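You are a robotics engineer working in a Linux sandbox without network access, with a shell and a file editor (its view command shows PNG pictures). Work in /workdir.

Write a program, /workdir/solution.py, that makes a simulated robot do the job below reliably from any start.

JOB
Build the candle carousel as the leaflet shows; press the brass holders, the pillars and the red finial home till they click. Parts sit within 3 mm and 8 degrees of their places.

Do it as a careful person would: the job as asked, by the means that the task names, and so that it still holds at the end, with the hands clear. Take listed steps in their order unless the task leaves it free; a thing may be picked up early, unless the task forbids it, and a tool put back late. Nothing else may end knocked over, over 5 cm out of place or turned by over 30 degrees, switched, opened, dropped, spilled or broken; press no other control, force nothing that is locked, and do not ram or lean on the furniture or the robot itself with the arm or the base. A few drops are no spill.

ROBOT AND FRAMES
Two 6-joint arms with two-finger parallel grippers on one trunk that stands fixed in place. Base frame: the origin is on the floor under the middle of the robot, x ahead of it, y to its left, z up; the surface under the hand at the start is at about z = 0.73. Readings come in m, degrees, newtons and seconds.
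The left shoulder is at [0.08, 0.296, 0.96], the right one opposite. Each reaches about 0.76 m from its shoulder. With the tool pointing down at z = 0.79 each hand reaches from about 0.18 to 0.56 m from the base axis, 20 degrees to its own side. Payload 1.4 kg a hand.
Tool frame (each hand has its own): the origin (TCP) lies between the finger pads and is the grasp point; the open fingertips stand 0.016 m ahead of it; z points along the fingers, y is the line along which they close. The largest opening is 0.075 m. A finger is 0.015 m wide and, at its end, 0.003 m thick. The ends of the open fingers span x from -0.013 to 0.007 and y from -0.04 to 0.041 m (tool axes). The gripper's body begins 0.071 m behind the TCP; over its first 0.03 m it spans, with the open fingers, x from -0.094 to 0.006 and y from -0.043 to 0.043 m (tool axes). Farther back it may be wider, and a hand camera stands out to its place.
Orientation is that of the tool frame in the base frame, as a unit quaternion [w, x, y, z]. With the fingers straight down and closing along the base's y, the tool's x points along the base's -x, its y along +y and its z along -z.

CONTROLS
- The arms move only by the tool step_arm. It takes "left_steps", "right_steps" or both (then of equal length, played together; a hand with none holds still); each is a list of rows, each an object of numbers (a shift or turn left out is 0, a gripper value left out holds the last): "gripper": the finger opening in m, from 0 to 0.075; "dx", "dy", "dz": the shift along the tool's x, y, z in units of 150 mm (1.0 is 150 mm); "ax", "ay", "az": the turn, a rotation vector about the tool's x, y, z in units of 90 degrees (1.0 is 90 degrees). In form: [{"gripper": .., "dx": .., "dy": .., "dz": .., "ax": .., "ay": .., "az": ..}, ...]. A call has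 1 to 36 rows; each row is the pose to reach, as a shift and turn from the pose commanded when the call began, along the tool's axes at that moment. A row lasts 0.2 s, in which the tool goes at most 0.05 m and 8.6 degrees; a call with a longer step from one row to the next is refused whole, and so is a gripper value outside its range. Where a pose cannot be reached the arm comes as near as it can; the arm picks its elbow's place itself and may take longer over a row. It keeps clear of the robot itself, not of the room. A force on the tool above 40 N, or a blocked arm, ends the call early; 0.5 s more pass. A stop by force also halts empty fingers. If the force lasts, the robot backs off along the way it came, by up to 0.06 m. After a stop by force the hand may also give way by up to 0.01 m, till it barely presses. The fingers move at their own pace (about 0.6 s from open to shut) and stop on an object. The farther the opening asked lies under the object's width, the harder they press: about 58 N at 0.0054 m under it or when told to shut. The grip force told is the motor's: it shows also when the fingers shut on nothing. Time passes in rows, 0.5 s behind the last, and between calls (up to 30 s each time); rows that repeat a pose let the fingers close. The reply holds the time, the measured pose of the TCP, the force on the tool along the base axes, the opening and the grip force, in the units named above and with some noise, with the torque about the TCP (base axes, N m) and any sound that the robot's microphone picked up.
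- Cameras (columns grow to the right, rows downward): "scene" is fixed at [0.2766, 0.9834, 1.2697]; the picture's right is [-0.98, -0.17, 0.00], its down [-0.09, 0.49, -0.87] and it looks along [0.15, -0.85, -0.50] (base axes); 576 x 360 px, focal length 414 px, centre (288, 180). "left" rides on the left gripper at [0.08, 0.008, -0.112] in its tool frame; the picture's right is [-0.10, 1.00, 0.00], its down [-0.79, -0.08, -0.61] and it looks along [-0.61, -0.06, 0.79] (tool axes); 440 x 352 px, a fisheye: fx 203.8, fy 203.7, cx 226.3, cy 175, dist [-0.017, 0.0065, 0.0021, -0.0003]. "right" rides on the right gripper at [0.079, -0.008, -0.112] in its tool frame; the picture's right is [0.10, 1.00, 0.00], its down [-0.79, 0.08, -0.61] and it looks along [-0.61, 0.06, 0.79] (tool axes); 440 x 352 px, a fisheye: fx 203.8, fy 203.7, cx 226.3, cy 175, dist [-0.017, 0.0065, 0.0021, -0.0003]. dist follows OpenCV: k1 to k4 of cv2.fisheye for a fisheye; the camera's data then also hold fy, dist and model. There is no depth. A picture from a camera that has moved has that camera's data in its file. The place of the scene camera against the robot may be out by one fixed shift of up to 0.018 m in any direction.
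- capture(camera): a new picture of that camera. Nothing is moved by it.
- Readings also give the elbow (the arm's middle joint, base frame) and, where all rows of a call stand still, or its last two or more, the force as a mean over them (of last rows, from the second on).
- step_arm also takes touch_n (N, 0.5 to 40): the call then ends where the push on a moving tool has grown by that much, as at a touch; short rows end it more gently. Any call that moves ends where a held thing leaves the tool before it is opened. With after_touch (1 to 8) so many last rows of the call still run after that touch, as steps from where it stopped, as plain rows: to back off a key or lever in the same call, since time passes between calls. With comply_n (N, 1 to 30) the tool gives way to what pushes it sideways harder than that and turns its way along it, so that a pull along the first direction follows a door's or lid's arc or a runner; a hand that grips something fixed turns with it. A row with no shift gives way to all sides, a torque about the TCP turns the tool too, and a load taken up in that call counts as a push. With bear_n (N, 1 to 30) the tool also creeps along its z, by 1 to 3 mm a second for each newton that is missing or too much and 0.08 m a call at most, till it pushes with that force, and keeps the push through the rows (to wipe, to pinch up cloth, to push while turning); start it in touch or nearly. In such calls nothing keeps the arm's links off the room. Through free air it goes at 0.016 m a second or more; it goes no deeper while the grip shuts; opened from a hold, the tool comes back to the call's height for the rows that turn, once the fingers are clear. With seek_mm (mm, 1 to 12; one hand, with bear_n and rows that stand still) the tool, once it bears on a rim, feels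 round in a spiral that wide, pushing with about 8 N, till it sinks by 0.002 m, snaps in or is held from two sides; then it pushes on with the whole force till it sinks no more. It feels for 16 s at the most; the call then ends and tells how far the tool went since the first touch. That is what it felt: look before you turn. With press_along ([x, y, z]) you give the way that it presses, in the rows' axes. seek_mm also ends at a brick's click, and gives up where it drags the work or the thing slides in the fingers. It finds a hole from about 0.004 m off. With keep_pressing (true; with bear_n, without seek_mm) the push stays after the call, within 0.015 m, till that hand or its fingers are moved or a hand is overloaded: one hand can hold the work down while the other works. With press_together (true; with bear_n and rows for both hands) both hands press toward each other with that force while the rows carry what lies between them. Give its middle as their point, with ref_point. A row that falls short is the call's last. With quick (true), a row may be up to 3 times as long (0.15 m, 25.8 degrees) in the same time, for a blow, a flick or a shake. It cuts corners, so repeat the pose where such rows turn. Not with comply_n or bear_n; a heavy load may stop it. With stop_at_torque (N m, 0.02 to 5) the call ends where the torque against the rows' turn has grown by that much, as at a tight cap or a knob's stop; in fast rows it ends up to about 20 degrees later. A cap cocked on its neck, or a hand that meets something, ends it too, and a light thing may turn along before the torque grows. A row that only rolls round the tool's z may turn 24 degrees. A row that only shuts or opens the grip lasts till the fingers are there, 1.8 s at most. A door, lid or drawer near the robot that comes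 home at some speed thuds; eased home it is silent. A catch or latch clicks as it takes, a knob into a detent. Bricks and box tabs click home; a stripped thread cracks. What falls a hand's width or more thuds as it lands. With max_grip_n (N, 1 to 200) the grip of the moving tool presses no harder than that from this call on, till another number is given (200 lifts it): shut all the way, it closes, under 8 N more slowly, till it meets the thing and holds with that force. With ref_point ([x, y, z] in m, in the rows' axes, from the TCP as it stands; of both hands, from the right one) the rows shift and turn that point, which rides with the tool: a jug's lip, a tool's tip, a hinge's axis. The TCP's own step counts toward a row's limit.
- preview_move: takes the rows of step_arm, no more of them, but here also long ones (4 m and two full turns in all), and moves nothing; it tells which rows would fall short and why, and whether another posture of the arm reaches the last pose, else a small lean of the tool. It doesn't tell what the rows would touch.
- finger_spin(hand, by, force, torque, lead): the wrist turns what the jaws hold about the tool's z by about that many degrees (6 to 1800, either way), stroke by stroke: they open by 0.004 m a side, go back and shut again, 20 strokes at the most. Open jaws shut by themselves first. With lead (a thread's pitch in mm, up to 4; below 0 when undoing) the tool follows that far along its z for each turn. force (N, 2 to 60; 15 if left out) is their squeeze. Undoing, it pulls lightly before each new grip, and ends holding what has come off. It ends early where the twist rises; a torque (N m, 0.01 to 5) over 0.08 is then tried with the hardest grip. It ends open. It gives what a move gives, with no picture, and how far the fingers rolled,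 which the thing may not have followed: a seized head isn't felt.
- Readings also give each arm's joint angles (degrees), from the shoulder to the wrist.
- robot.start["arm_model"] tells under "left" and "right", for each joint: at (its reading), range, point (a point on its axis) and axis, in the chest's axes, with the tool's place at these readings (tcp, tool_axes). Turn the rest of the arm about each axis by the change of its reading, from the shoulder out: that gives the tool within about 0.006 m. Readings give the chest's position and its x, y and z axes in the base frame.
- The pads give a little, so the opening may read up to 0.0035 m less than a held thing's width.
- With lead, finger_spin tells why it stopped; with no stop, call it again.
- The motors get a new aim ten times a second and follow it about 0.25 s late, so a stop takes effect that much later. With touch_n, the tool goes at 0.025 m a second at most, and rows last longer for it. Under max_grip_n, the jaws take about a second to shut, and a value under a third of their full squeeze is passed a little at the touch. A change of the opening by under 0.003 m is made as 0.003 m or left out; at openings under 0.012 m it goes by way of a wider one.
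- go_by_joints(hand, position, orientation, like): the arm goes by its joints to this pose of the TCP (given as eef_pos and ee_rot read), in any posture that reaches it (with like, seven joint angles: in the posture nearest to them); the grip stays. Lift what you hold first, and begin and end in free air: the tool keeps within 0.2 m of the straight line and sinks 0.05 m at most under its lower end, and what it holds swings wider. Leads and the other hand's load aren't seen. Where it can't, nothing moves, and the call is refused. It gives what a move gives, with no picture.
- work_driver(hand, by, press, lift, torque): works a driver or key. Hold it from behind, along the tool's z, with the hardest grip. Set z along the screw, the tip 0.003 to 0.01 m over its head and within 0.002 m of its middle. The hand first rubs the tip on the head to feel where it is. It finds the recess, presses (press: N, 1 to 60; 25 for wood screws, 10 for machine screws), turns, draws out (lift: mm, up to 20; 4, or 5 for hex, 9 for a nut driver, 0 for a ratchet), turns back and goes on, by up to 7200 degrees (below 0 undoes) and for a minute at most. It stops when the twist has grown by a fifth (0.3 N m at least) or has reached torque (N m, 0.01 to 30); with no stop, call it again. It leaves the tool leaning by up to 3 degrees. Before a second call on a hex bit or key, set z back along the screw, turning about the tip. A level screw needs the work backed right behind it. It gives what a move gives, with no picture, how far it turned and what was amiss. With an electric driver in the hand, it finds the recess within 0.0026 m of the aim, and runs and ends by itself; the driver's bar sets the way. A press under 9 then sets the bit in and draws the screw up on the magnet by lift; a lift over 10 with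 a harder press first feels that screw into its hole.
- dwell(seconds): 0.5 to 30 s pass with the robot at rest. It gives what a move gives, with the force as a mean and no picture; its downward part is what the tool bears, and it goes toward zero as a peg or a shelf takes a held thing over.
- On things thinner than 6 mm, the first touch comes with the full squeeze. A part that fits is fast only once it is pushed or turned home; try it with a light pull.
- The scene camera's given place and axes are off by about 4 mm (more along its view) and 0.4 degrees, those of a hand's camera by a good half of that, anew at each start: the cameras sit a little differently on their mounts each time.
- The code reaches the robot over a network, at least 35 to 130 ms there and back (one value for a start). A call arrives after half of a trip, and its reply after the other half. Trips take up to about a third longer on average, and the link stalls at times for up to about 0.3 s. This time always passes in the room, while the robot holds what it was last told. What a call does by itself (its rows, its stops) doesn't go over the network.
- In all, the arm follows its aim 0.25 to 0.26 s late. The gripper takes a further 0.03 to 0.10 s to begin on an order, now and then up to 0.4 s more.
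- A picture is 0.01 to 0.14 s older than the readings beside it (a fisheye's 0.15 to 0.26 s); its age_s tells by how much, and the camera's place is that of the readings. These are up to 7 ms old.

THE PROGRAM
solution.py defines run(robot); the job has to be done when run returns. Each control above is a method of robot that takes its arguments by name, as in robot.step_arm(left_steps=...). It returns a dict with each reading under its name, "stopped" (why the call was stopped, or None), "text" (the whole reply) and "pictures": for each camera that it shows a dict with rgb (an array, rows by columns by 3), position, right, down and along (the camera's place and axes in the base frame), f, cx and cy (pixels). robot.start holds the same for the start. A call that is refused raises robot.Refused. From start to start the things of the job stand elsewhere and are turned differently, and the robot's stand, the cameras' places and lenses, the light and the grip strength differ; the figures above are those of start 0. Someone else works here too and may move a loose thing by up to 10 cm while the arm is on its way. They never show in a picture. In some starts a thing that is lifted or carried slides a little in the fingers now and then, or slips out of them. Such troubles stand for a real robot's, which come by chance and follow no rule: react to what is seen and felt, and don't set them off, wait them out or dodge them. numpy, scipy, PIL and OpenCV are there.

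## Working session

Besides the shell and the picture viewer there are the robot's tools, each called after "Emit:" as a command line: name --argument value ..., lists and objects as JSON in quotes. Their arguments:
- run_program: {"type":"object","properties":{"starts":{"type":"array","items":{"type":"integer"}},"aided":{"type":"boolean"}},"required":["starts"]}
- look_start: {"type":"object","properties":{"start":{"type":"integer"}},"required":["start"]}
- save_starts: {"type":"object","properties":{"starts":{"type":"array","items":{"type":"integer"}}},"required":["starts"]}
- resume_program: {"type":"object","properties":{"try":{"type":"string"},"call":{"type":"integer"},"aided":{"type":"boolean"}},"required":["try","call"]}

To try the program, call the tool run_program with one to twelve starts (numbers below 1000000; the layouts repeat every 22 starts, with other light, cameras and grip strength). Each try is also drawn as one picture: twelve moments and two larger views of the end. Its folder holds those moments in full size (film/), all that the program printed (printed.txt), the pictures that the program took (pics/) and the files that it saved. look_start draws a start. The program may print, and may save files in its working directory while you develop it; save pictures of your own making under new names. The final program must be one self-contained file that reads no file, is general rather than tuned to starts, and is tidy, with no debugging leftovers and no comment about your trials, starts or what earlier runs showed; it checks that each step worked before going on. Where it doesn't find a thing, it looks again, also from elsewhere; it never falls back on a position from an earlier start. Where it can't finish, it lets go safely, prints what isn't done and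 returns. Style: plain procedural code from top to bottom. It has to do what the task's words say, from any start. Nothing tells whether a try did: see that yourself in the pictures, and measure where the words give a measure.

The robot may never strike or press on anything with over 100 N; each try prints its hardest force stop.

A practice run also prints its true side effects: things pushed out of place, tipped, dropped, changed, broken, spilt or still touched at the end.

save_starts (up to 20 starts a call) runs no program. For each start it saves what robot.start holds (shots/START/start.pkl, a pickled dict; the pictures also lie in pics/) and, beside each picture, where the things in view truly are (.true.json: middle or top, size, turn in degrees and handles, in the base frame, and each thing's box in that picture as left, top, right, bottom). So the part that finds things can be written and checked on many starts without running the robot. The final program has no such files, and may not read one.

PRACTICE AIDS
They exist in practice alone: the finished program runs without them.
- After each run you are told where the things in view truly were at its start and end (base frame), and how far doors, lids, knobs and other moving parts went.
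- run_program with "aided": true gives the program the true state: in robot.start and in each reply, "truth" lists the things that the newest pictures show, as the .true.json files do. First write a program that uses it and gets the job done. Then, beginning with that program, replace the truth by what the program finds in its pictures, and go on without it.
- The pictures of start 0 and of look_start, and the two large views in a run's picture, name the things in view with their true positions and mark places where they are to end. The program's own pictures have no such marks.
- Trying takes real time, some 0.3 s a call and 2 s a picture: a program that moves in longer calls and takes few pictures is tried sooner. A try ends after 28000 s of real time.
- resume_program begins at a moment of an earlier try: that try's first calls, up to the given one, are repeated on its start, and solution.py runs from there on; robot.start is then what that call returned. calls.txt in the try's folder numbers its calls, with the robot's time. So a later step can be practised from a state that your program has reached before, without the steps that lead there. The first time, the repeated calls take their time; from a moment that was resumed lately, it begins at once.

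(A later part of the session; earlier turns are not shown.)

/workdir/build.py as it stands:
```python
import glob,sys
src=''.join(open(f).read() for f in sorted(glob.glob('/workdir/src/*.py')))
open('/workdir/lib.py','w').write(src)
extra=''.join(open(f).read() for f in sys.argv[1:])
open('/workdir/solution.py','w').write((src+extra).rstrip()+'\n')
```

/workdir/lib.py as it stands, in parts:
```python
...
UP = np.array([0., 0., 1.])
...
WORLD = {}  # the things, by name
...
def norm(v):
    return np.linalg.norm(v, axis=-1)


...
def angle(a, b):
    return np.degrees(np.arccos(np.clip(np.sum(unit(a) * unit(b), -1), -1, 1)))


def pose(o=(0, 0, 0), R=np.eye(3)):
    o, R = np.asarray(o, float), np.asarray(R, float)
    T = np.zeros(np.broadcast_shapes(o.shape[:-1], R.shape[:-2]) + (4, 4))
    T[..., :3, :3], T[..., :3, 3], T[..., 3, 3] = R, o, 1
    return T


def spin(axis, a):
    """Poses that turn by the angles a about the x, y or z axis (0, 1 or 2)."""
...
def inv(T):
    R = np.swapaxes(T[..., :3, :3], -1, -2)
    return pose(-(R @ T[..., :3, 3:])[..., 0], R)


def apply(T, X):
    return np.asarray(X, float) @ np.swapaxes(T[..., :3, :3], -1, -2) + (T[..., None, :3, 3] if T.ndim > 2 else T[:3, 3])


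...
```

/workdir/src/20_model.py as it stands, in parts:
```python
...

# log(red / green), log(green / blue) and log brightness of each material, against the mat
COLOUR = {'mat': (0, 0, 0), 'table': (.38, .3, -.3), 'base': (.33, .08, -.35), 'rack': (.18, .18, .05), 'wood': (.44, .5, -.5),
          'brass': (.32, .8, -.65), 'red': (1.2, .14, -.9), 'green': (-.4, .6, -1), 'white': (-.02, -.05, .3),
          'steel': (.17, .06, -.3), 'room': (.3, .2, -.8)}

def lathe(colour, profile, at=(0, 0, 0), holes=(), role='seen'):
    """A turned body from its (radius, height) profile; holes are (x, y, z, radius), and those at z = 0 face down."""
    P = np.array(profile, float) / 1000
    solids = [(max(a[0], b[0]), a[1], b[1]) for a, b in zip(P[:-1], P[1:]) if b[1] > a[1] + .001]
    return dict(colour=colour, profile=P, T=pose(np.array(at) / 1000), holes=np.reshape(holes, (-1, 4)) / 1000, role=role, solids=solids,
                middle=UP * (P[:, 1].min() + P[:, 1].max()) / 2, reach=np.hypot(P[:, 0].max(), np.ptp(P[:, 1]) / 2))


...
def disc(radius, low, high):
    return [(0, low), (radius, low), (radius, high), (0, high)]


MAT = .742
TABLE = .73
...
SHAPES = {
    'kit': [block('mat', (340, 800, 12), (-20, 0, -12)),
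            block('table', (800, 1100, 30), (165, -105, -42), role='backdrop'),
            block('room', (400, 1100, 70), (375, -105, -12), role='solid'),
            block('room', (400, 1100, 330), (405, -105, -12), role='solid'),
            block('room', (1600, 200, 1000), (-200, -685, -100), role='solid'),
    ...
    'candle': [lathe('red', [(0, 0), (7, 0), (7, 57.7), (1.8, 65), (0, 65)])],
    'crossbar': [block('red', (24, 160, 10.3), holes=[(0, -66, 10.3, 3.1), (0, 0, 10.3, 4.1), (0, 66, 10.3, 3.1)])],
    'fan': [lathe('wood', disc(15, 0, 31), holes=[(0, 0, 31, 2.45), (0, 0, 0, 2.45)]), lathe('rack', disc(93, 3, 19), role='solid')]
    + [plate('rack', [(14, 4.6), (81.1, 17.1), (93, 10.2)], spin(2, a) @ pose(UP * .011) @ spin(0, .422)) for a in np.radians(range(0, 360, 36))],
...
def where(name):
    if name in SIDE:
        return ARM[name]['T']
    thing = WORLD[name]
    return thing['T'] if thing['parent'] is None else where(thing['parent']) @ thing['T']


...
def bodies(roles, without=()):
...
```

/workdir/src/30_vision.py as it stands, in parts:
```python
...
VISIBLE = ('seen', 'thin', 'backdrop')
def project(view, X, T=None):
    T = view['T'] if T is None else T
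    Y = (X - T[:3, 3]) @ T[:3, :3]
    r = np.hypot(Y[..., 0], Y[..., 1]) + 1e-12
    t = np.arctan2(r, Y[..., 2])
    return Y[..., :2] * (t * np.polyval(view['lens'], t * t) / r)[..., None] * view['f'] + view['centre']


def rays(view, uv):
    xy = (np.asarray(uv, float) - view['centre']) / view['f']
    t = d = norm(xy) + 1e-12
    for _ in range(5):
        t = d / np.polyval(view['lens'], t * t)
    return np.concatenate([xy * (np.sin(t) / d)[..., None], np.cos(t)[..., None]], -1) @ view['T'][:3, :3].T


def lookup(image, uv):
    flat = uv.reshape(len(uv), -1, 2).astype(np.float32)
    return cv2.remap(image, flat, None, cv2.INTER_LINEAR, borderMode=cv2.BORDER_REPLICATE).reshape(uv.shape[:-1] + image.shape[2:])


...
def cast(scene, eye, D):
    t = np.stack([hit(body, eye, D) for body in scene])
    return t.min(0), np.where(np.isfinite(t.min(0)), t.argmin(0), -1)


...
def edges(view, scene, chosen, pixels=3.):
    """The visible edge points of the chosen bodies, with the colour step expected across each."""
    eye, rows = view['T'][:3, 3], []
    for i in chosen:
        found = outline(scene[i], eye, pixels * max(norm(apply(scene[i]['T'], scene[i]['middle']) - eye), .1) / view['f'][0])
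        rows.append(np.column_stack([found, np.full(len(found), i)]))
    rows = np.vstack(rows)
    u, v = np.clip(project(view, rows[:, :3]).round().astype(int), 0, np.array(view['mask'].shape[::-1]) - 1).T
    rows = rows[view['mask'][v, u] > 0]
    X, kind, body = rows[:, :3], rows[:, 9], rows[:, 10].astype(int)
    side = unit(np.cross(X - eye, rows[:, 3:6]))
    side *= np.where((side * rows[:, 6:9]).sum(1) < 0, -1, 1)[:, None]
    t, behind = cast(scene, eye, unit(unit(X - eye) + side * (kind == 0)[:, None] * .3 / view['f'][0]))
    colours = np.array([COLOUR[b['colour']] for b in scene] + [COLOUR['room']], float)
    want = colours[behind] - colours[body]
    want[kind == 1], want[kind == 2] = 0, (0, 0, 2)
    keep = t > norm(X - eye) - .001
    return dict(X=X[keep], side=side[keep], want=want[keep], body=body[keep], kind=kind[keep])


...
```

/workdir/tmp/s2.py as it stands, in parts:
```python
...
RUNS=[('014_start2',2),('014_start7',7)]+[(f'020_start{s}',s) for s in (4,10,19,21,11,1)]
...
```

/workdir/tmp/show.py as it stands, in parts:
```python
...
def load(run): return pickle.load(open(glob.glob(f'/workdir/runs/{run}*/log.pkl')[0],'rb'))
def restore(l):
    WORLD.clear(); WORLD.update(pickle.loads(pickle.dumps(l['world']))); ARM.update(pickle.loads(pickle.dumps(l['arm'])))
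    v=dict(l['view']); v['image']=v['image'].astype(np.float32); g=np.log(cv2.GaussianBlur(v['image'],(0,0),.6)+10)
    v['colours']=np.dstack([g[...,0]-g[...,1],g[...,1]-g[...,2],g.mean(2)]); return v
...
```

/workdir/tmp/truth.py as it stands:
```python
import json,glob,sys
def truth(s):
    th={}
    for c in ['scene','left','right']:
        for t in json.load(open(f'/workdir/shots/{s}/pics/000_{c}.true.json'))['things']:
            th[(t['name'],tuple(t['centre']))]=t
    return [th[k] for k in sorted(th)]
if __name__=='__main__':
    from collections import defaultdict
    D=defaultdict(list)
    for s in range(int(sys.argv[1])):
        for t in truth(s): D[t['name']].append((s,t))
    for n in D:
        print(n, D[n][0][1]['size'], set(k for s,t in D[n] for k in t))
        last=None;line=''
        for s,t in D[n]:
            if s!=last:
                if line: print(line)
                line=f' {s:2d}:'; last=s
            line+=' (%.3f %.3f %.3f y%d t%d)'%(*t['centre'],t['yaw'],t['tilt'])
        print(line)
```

View /workdir/tmp/b.png

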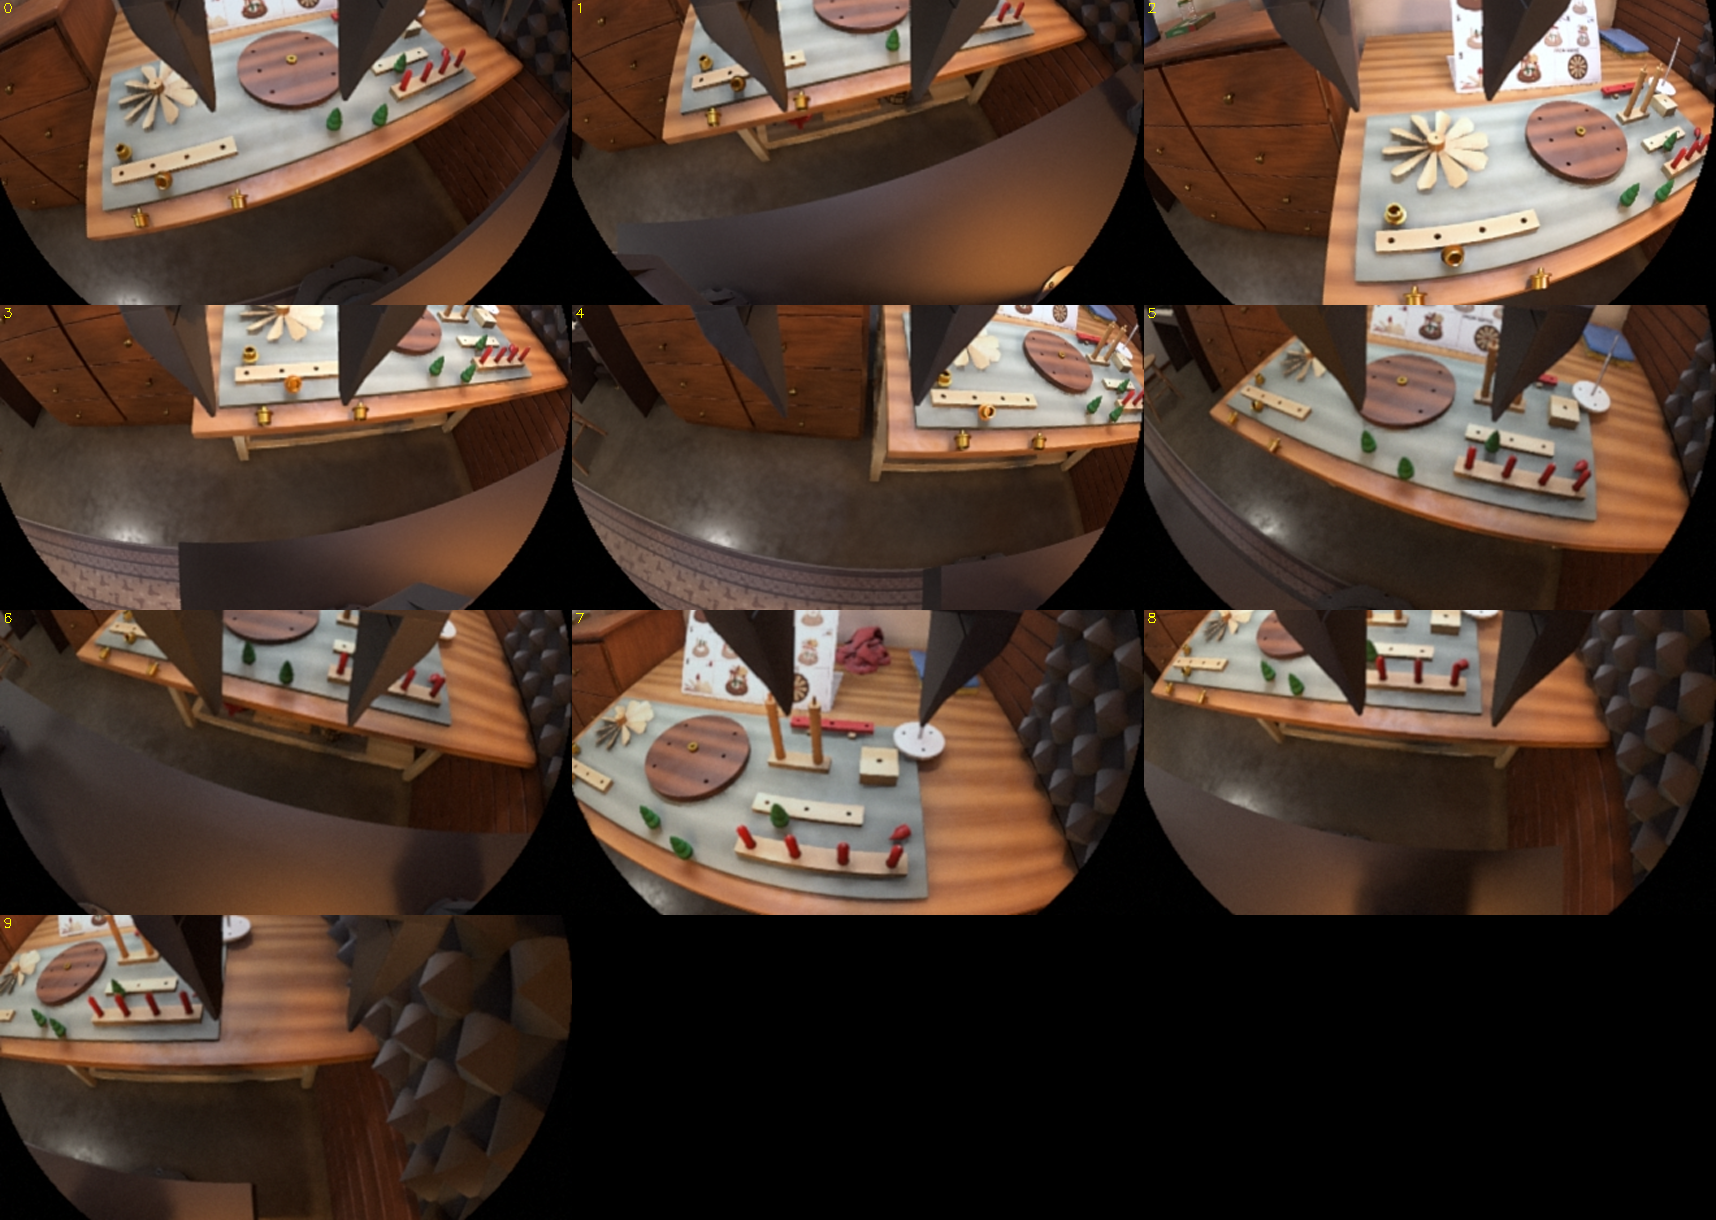

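```bash
cd /workdir && cat >> tmp/s2.py <<'E'
    for k,a in C.items():
        a=np.vstack(a); w=np.ones(len(a))
        for _ in range(10):
            m=np.average(a,0,w); S=np.cov((a-m).T,aweights=w); d=((a-m)@np.linalg.inv(S)*(a-m)).sum(1); w=(d<14)*1.
        b=S[2,:2]/S[2,2]; R=S[:2,:2]-np.outer(b,b)*S[2,2]; u=np.array([[1,1],[1,-1]])/2
        print(k,m.round(2),'sb %.2f'%S[2,2]**.5,'slope',b.round(2),'warm/diff sd',np.sqrt(np.diag(u@R@u.T)).round(3),'kept %.2f'%w.mean())
E
python tmp/s2.py | tail -10
```

```text
mat [-0.   -0.   -0.01] sb 0.11 slope [-0.07 -0.02] warm/diff sd [0.026 0.008] kept 0.83
table [ 0.33  0.25 -0.29] sb 0.26 slope [-0.37 -0.35] warm/diff sd [0.087 0.032] kept 0.91
rack [0.12 0.16 0.03] sb 0.26 slope [-0.27 -0.26] warm/diff sd [0.054 0.021] kept 0.93
base [ 0.29  0.05 -0.29] sb 0.12 slope [-0.21 -0.15] warm/diff sd [0.052 0.011] kept 0.90
brass [ 0.29  0.68 -0.61] sb 0.41 slope [-0.32 -0.53] warm/diff sd [0.086 0.071] kept 0.97
red [ 1.14  0.16 -0.89] sb 0.35 slope [-0.54 -0.41] warm/diff sd [0.119 0.091] kept 0.99
white [-0.02 -0.06  0.3 ] sb 0.08 slope [-0.09 -0.09] warm/diff sd [0.019 0.016] kept 0.92
green [-0.39  0.59 -1.01] sb 0.21 slope [-0.13 -0.36] warm/diff sd [0.083 0.09 ] kept 0.98
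wood [ 0.44  0.52 -0.55] sb 0.16 slope [-0.32 -0.36] warm/diff sd [0.086 0.027] kept 0.96
steel [ 0.17  0.06 -0.28] sb 0.23 slope [-0.38 -0.34] warm/diff sd [0.039 0.012] kept 0.98
```

```bash
cd /workdir && python - <<'E'
p='src/20_model.py'; s=open(p).read()
a=s.index("# log(red / green)"); b=s.index("def lathe")
s=s[:a]+"""# log(red / green), log(green / blue) and log brightness of each material against the mat, and how much its hue, warmth and brightness vary
MATERIALS = {'mat': (0, 0, 0, .015, .05, .25), 'table': (.34, .26, -.3, .035, .09, .3), 'base': (.3, .06, -.3, .02, .06, .2),
             'rack': (.14, .17, .05, .022, .06, .3), 'wood': (.44, .52, -.55, .03, .09, .25), 'brass': (.3, .72, -.6, .075, .1, .42),
             'red': (1.15, .15, -.9, .1, .13, .36), 'green': (-.39, .59, -1, .09, .09, .25), 'white': (-.02, -.05, .3, .018, .035, .12),
             'steel': (.17, .06, -.3, .018, .05, .25), 'room': (.3, .2, -.9, .1, .2, .6)}


"""+s[b:]
s=s.replace("lathe('rack', disc(93, 3, 19), role='solid')","lathe('rack', disc(93, 4, 14.5), role='solid')")
open(p,'w').write(s)
p='src/30_vision.py'; s=open(p).read()
s=s.replace("np.array([COLOUR[b['colour']] for b in scene] + [COLOUR['room']], float)","np.array([MATERIALS[b['colour']][:3] for b in scene] + [MATERIALS['room'][:3]], float)")
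open(p,'w').write(s)
E
cat > src/72_seek.py <<'E'
# ---------------------------------------------------------------- finding loose parts

# how a part may lie: degrees between its axis and the vertical
RESTS = {'holder': (0, 42, 105, 180), 'fir': (0, 90, 101), 'finial': (0, 90, 114), 'candle': (0, 90), 'pillar': (0, 90),
         'turntable': (0, 29, 42, 108), 'fan': (0, 180), 'crossbar': (0,), 'base': (0,)}
SHADES = np.array([[.5, -.5, 0], [.5, .5, .35], [0, 0, 1]])


def shown(kind):
    return [body for body in SHAPES[kind] if body['role'] in VISIBLE]


def middle(name):
    return apply(where(name), apply(SHAPES[WORLD[name]['kind']][0]['T'], SHAPES[WORLD[name]['kind']][0]['middle']))


def resting(kind, R):
    """How high a part's origin lies above the ground when it is turned by R."""
    if kind == 'crossbar':
        return 0 * R[..., 2, 2]
    r, z = np.vstack([body['profile'] for body in shown(kind) if 'profile' in body]).T
    return (r * norm(R[..., :2, 2])[..., None] - z * R[..., 2, 2, None]).max(-1)


def grounds(X):
    """The heights of table, mat and base, each with the mask of the points X that may rest on it."""
    x, y, _ = apply(inv(where('kit')), X).T
    off_mat = np.maximum(np.abs(x + .02) - .17, np.abs(y) - .4)
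    off_base = norm(X[:, :2] - where('base')[:2, 3]) - .108
    on_table = (x > -.245) & (x < .19) & (y < .455) & (y > -.58)
    return [(TABLE, on_table & (off_mat > -.003)), (MAT, (off_mat < .015) & (off_base > 0)), (MAT + .02, off_base < .005)]


def evidence(view, without):
    """For each material, from -1 to 1: how much more each pixel looks like it than like the known scene; and that scene's depth."""
    y, x = np.mgrid[:224:2, :view['mask'].shape[1]:2]
    scene = bodies(VISIBLE, without)
    depth, index = cast(scene, view['T'][:3, 3], rays(view, np.column_stack([x.ravel(), y.ravel()]) + .5))
    names, usable = list(MATERIALS), view['mask'][:224] > 0
    depth, label = [a.reshape(x.shape).repeat(2, 0).repeat(2, 1) for a in (depth, np.array([names.index(b['colour']) for b in scene] + [-1])[index] % len(names))]
    colours = view['colours'][:224]
    shades = (colours - np.median(colours[usable & (label == 0)] if (usable & (label == 0)).any() else colours[usable], 0)) @ SHADES.T
    like = [(1 + (((shades - SHADES @ m[:3]) / m[3:]) ** 2).sum(2) / 5) ** -4 / np.prod(m[3:]) for m in MATERIALS.values()]
    known = sum(cv2.dilate(np.float32(label == i), np.ones((3, 3))) * p for i, p in enumerate(like)) + .05 * like[-1] + 1
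    return {name: np.float32((p - known) / (p + known) * usable) for name, p in zip(names, like)}, depth


def sightings(kind, views, proofs, count):
    """The likeliest places of the middles of parts of this kind, by the colour of their main body."""
    body, step = shown(kind)[-1 if kind == 'fan' else 0], .004
    x, y = np.meshgrid(np.arange(-.27, .2, step), np.arange(-.58, .48, step), indexing='ij')
    X = apply(where('kit'), np.column_stack([x.ravel(), y.ravel(), 0 * x.ravel()]))
    width = .07 if kind == 'fan' else min(.5 * body['reach'], .03)
    options = []
    for height in (0, .013, .03):
        total, seen = 0, .7
        for view, (proof, _) in zip(views, proofs):
            uv = project(view, (X + UP * height).reshape(x.shape + (3,)))
            total, seen = total + lookup(np.pad(proof[body['colour']], ((0, 1), (0, 0))), uv) + .3 * lookup(view['mask'], uv), seen + lookup(view['mask'], uv)
        options.append(cv2.GaussianBlur(np.float32(total / seen), (0, 0), .7 * width / step).ravel())
    score, found = np.max(options, 0) - 2 * ~np.any([ok for _, ok in grounds(X)], 0), []
    while len(found) < count and score.max() > -.2:
        i = score.argmax()
        found.append(X[i] + UP * (0, .013, .03)[np.argmax(options, 0)[i]])
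        score[norm(X - X[i]) < 2 * width + .012] = -2
    return found


def match(kind, views, proofs, point, radius):
    """Lays each way in which the part may rest near a point over the views; returns scores and poses, best first."""
    parts, turns = shown(kind), {'fan': range(0, 36, 6), 'crossbar': range(0, 180, 6)}.get(kind, range(0, 360, 15))
    R = np.array([spin(2, np.radians(a)) @ spin(1, np.radians(t)) for t in RESTS[kind] for a in (turns if t % 180 or kind in ('fan', 'crossbar') else [0])])
    centre = SHAPES[kind][0]['middle']
    reach = max(norm(apply(b['T'], b['middle']) - centre) + b['reach'] for b in parts[:3])
    x, y = np.meshgrid(*[np.linspace(-radius, radius, 21)] * 2)
    X = point * [1, 1, 0] + np.column_stack([x.ravel(), y.ravel(), 0 * x.ravel()])
    X = np.vstack([X[ok] + UP * z for z, ok in grounds(X)])
    if not len(X):
        return []
    T = pose(UP * resting(kind, R[:, :3, :3])[:, None] - apply(R, centre[None])[:, 0] * [1, 1, 0]) @ R
    heights, total, area = apply(T, centre[None])[:, 0], np.zeros((len(T), len(X))), np.zeros(len(T))
    for view, (proof, depth) in zip(views, proofs):
        eye, at = view['T'][:3, 3], project(view, point)
        scale = 1.1 * view['f'][0] / norm(point - eye)
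        if not lookup(cv2.dilate(view['mask'], np.ones((9, 9))), at[None]):
            continue
        pixel = max(reach * scale / 24, .7)
        inner, outer = [np.arange(-n, n + 1) * pixel for n in (int(reach * scale / pixel) + 2, int((reach + 1.5 * radius + .03) * scale / pixel) + 4)]
        D, uv = rays(view, at + np.dstack(np.meshgrid(inner, inner)).reshape(-1, 2)), at + np.dstack(np.meshgrid(outer, outer))
        open_ = lookup(np.float32(depth > norm(point - eye) - .015), uv) * (np.abs(uv - view['centre']) < [220, 175]).all(2) * (uv[..., 1] < 223)
        patches = {b['colour']: np.float32(lookup(proof[b['colour']], uv) * open_) for b in parts}
        for i in range(len(T)):
            _, index = cast([dict(b, T=pose(point - heights[i]) @ T[i] @ b['T']) for b in parts], eye, D)
            label = np.array([b['colour'] for b in parts] + [''])[index].reshape(len(inner), -1)
            scores = sum(cv2.matchTemplate(patch, np.float32(label == colour), cv2.TM_CCORR) for colour, patch in patches.items())
            total[i] += lookup(scores, (project(view, X + heights[i]) - at) / pixel + (len(scores) - 1) / 2)[:] * pixel ** 2
            area[i] += (index >= 0).sum() * pixel ** 2 * (lookup(view['mask'], uv) * open_)[len(scores) // 2:, len(scores) // 2:][:len(inner), :len(inner)][label != ''].mean()
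    best = total.argmax(1)
    return sorted([(total[i, j] / (np.median(area) + 30), pose(X[j]) @ T[i]) for i, j in enumerate(best)], key=lambda item: -item[0])


E
cat > tmp/d1.py <<'E'
import sys,time; sys.path.insert(0,'/workdir/tmp')
from show import *
from truth import truth
from s2 import RUNS
np.set_printoptions(precision=2,suppress=True,linewidth=200)
KIND={'brass candle holder':'holder','wooden fir':'fir','white turntable':'turntable','fan wheel':'fan'}
MID={'holder':.0145,'fir':.03,'turntable':.093,'fan':.0155,'finial':.015}
for run,s in [RUNS[int(a)] for a in sys.argv[1:]]:
    L=pickle.load(open(f'/workdir/runs/{run}/log.pkl','rb')); T=truth(s); b=np.array([t for t in T if t['name']=='carousel base'][0]['centre'])*[1,1,0]+[0,0,MAT]
    views=[restore(l) for l in L]; t0=time.time(); proofs=[evidence(v,()) for v in views]; print(s,'evidence %.1f'%(time.time()-t0))
    for kind,n in (('holder',4),('fir',3),('finial',1),('turntable',1),('fan',1)):
        t0=time.time(); out=[]
        tr=[(np.array(t['centre'])-b,t['tilt']) for t in T if KIND.get(t['name'])==kind]
        for p in sightings(kind,views,proofs,n+2):
            m=match(kind,views,proofs,p,.03 if kind in('fan','turntable') else .015)
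            if not m: continue
            sc,P=m[0]; c=apply(inv(where('kit')),apply(P,[0,0,MID[kind]])); tilt=angle(P[:3,2],UP)
            alt=next((a for a,Q in m if abs(angle(Q[:3,2],UP)-tilt)>20),0)
            near=min(tr,key=lambda t:norm(t[0]-c)) if tr else None
            out.append('%.2f/%.2f t%.0f '%(sc,alt,tilt)+('e%.0f t%d'%(norm(near[0]-c)*1000,near[1]) if near and norm(near[0]-c)<.03 else str((c*1000).round())))
        print('  ',kind,'%.1fs'%(time.time()-t0),' | '.join(out))
E
python build.py && python tmp/d1.py 0 4
```

```text
2 evidence 0.5
   holder 1.1s 0.66/0.66 t0 e1 t0 | 0.67/0.65 t0 e1 t0 | 0.69/0.64 t0 [-131.  387.   14.] | 0.51/0.47 t105 e4 t105 | 0.13/0.12 t42 [ 40. 251.  14.] | -0.27/-0.27 t105 [ 38. 235.  14.]
   fir 1.5s 0.61/0.19 t0 e1 t0 | 0.65/0.34 t0 e0 t0 | 0.47/0.11 t0 e1 t0 | -0.08/-0.39 t90 e21 t0 | 0.16/-0.35 t101 [  -5. -179.   12.]
   finial 0.3s 0.63/0.61 t90 [-180. -318.   10.] | -0.02/-0.02 t90 [ 124. -207.   10.] | -0.01/-0.01 t114 [ 127. -275.    8.]
   turntable 1.6s 0.78/0.57 t0 e6 t0 | 0.52/0.30 t108 [241.  64.  18.] | 0.59/0.24 t108 [241. 215.  18.]
   fan 0.5s 0.51/0.41 t0 e6 t0 | -0.04/-0.07 t180 [156.  58.  16.] | -0.07/-0.08 t180 [159. -94.   4.]
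19 evidence 0.5
   holder 1.0s 0.57/0.54 t105 e1 t104 | 0.60/0.59 t0 [-95. 344.  14.] | 0.38/0.38 t105 e1 t42 | 0.45/0.40 t105 e4 t107 | -0.08/-0.13 t42 [ 35. 272.  14.] | -0.09/-0.13 t105 [-244. -510.    2.]
   fir 1.6s 0.54/0.02 t0 e0 t0 | 0.50/-0.01 t0 e2 t0 | 0.39/-0.00 t0 e2 t0 | -0.03/-0.34 t90 e20 t0 | -0.20/-0.58 t90 e21 t0
   finial 0.3s 0.40/0.40 t90 [ -99. -359.   10.] | -0.02/-0.02 t90 [ 128. -241.   10.] | -0.00/-0.00 t90 [ 148. -269.   -2.]
   turntable 1.3s 0.61/0.41 t108 [231. -93.  18.] | 0.55/0.44 t0 e6 t0 | 0.42/0.21 t108 [247.  98.  18.]
   fan 0.4s 0.42/0.33 t0 e5 t0 | 0.08/0.02 t180 [189. 137.   4.] | -0.03/-0.05 t180 [189.   0.   4.]
```

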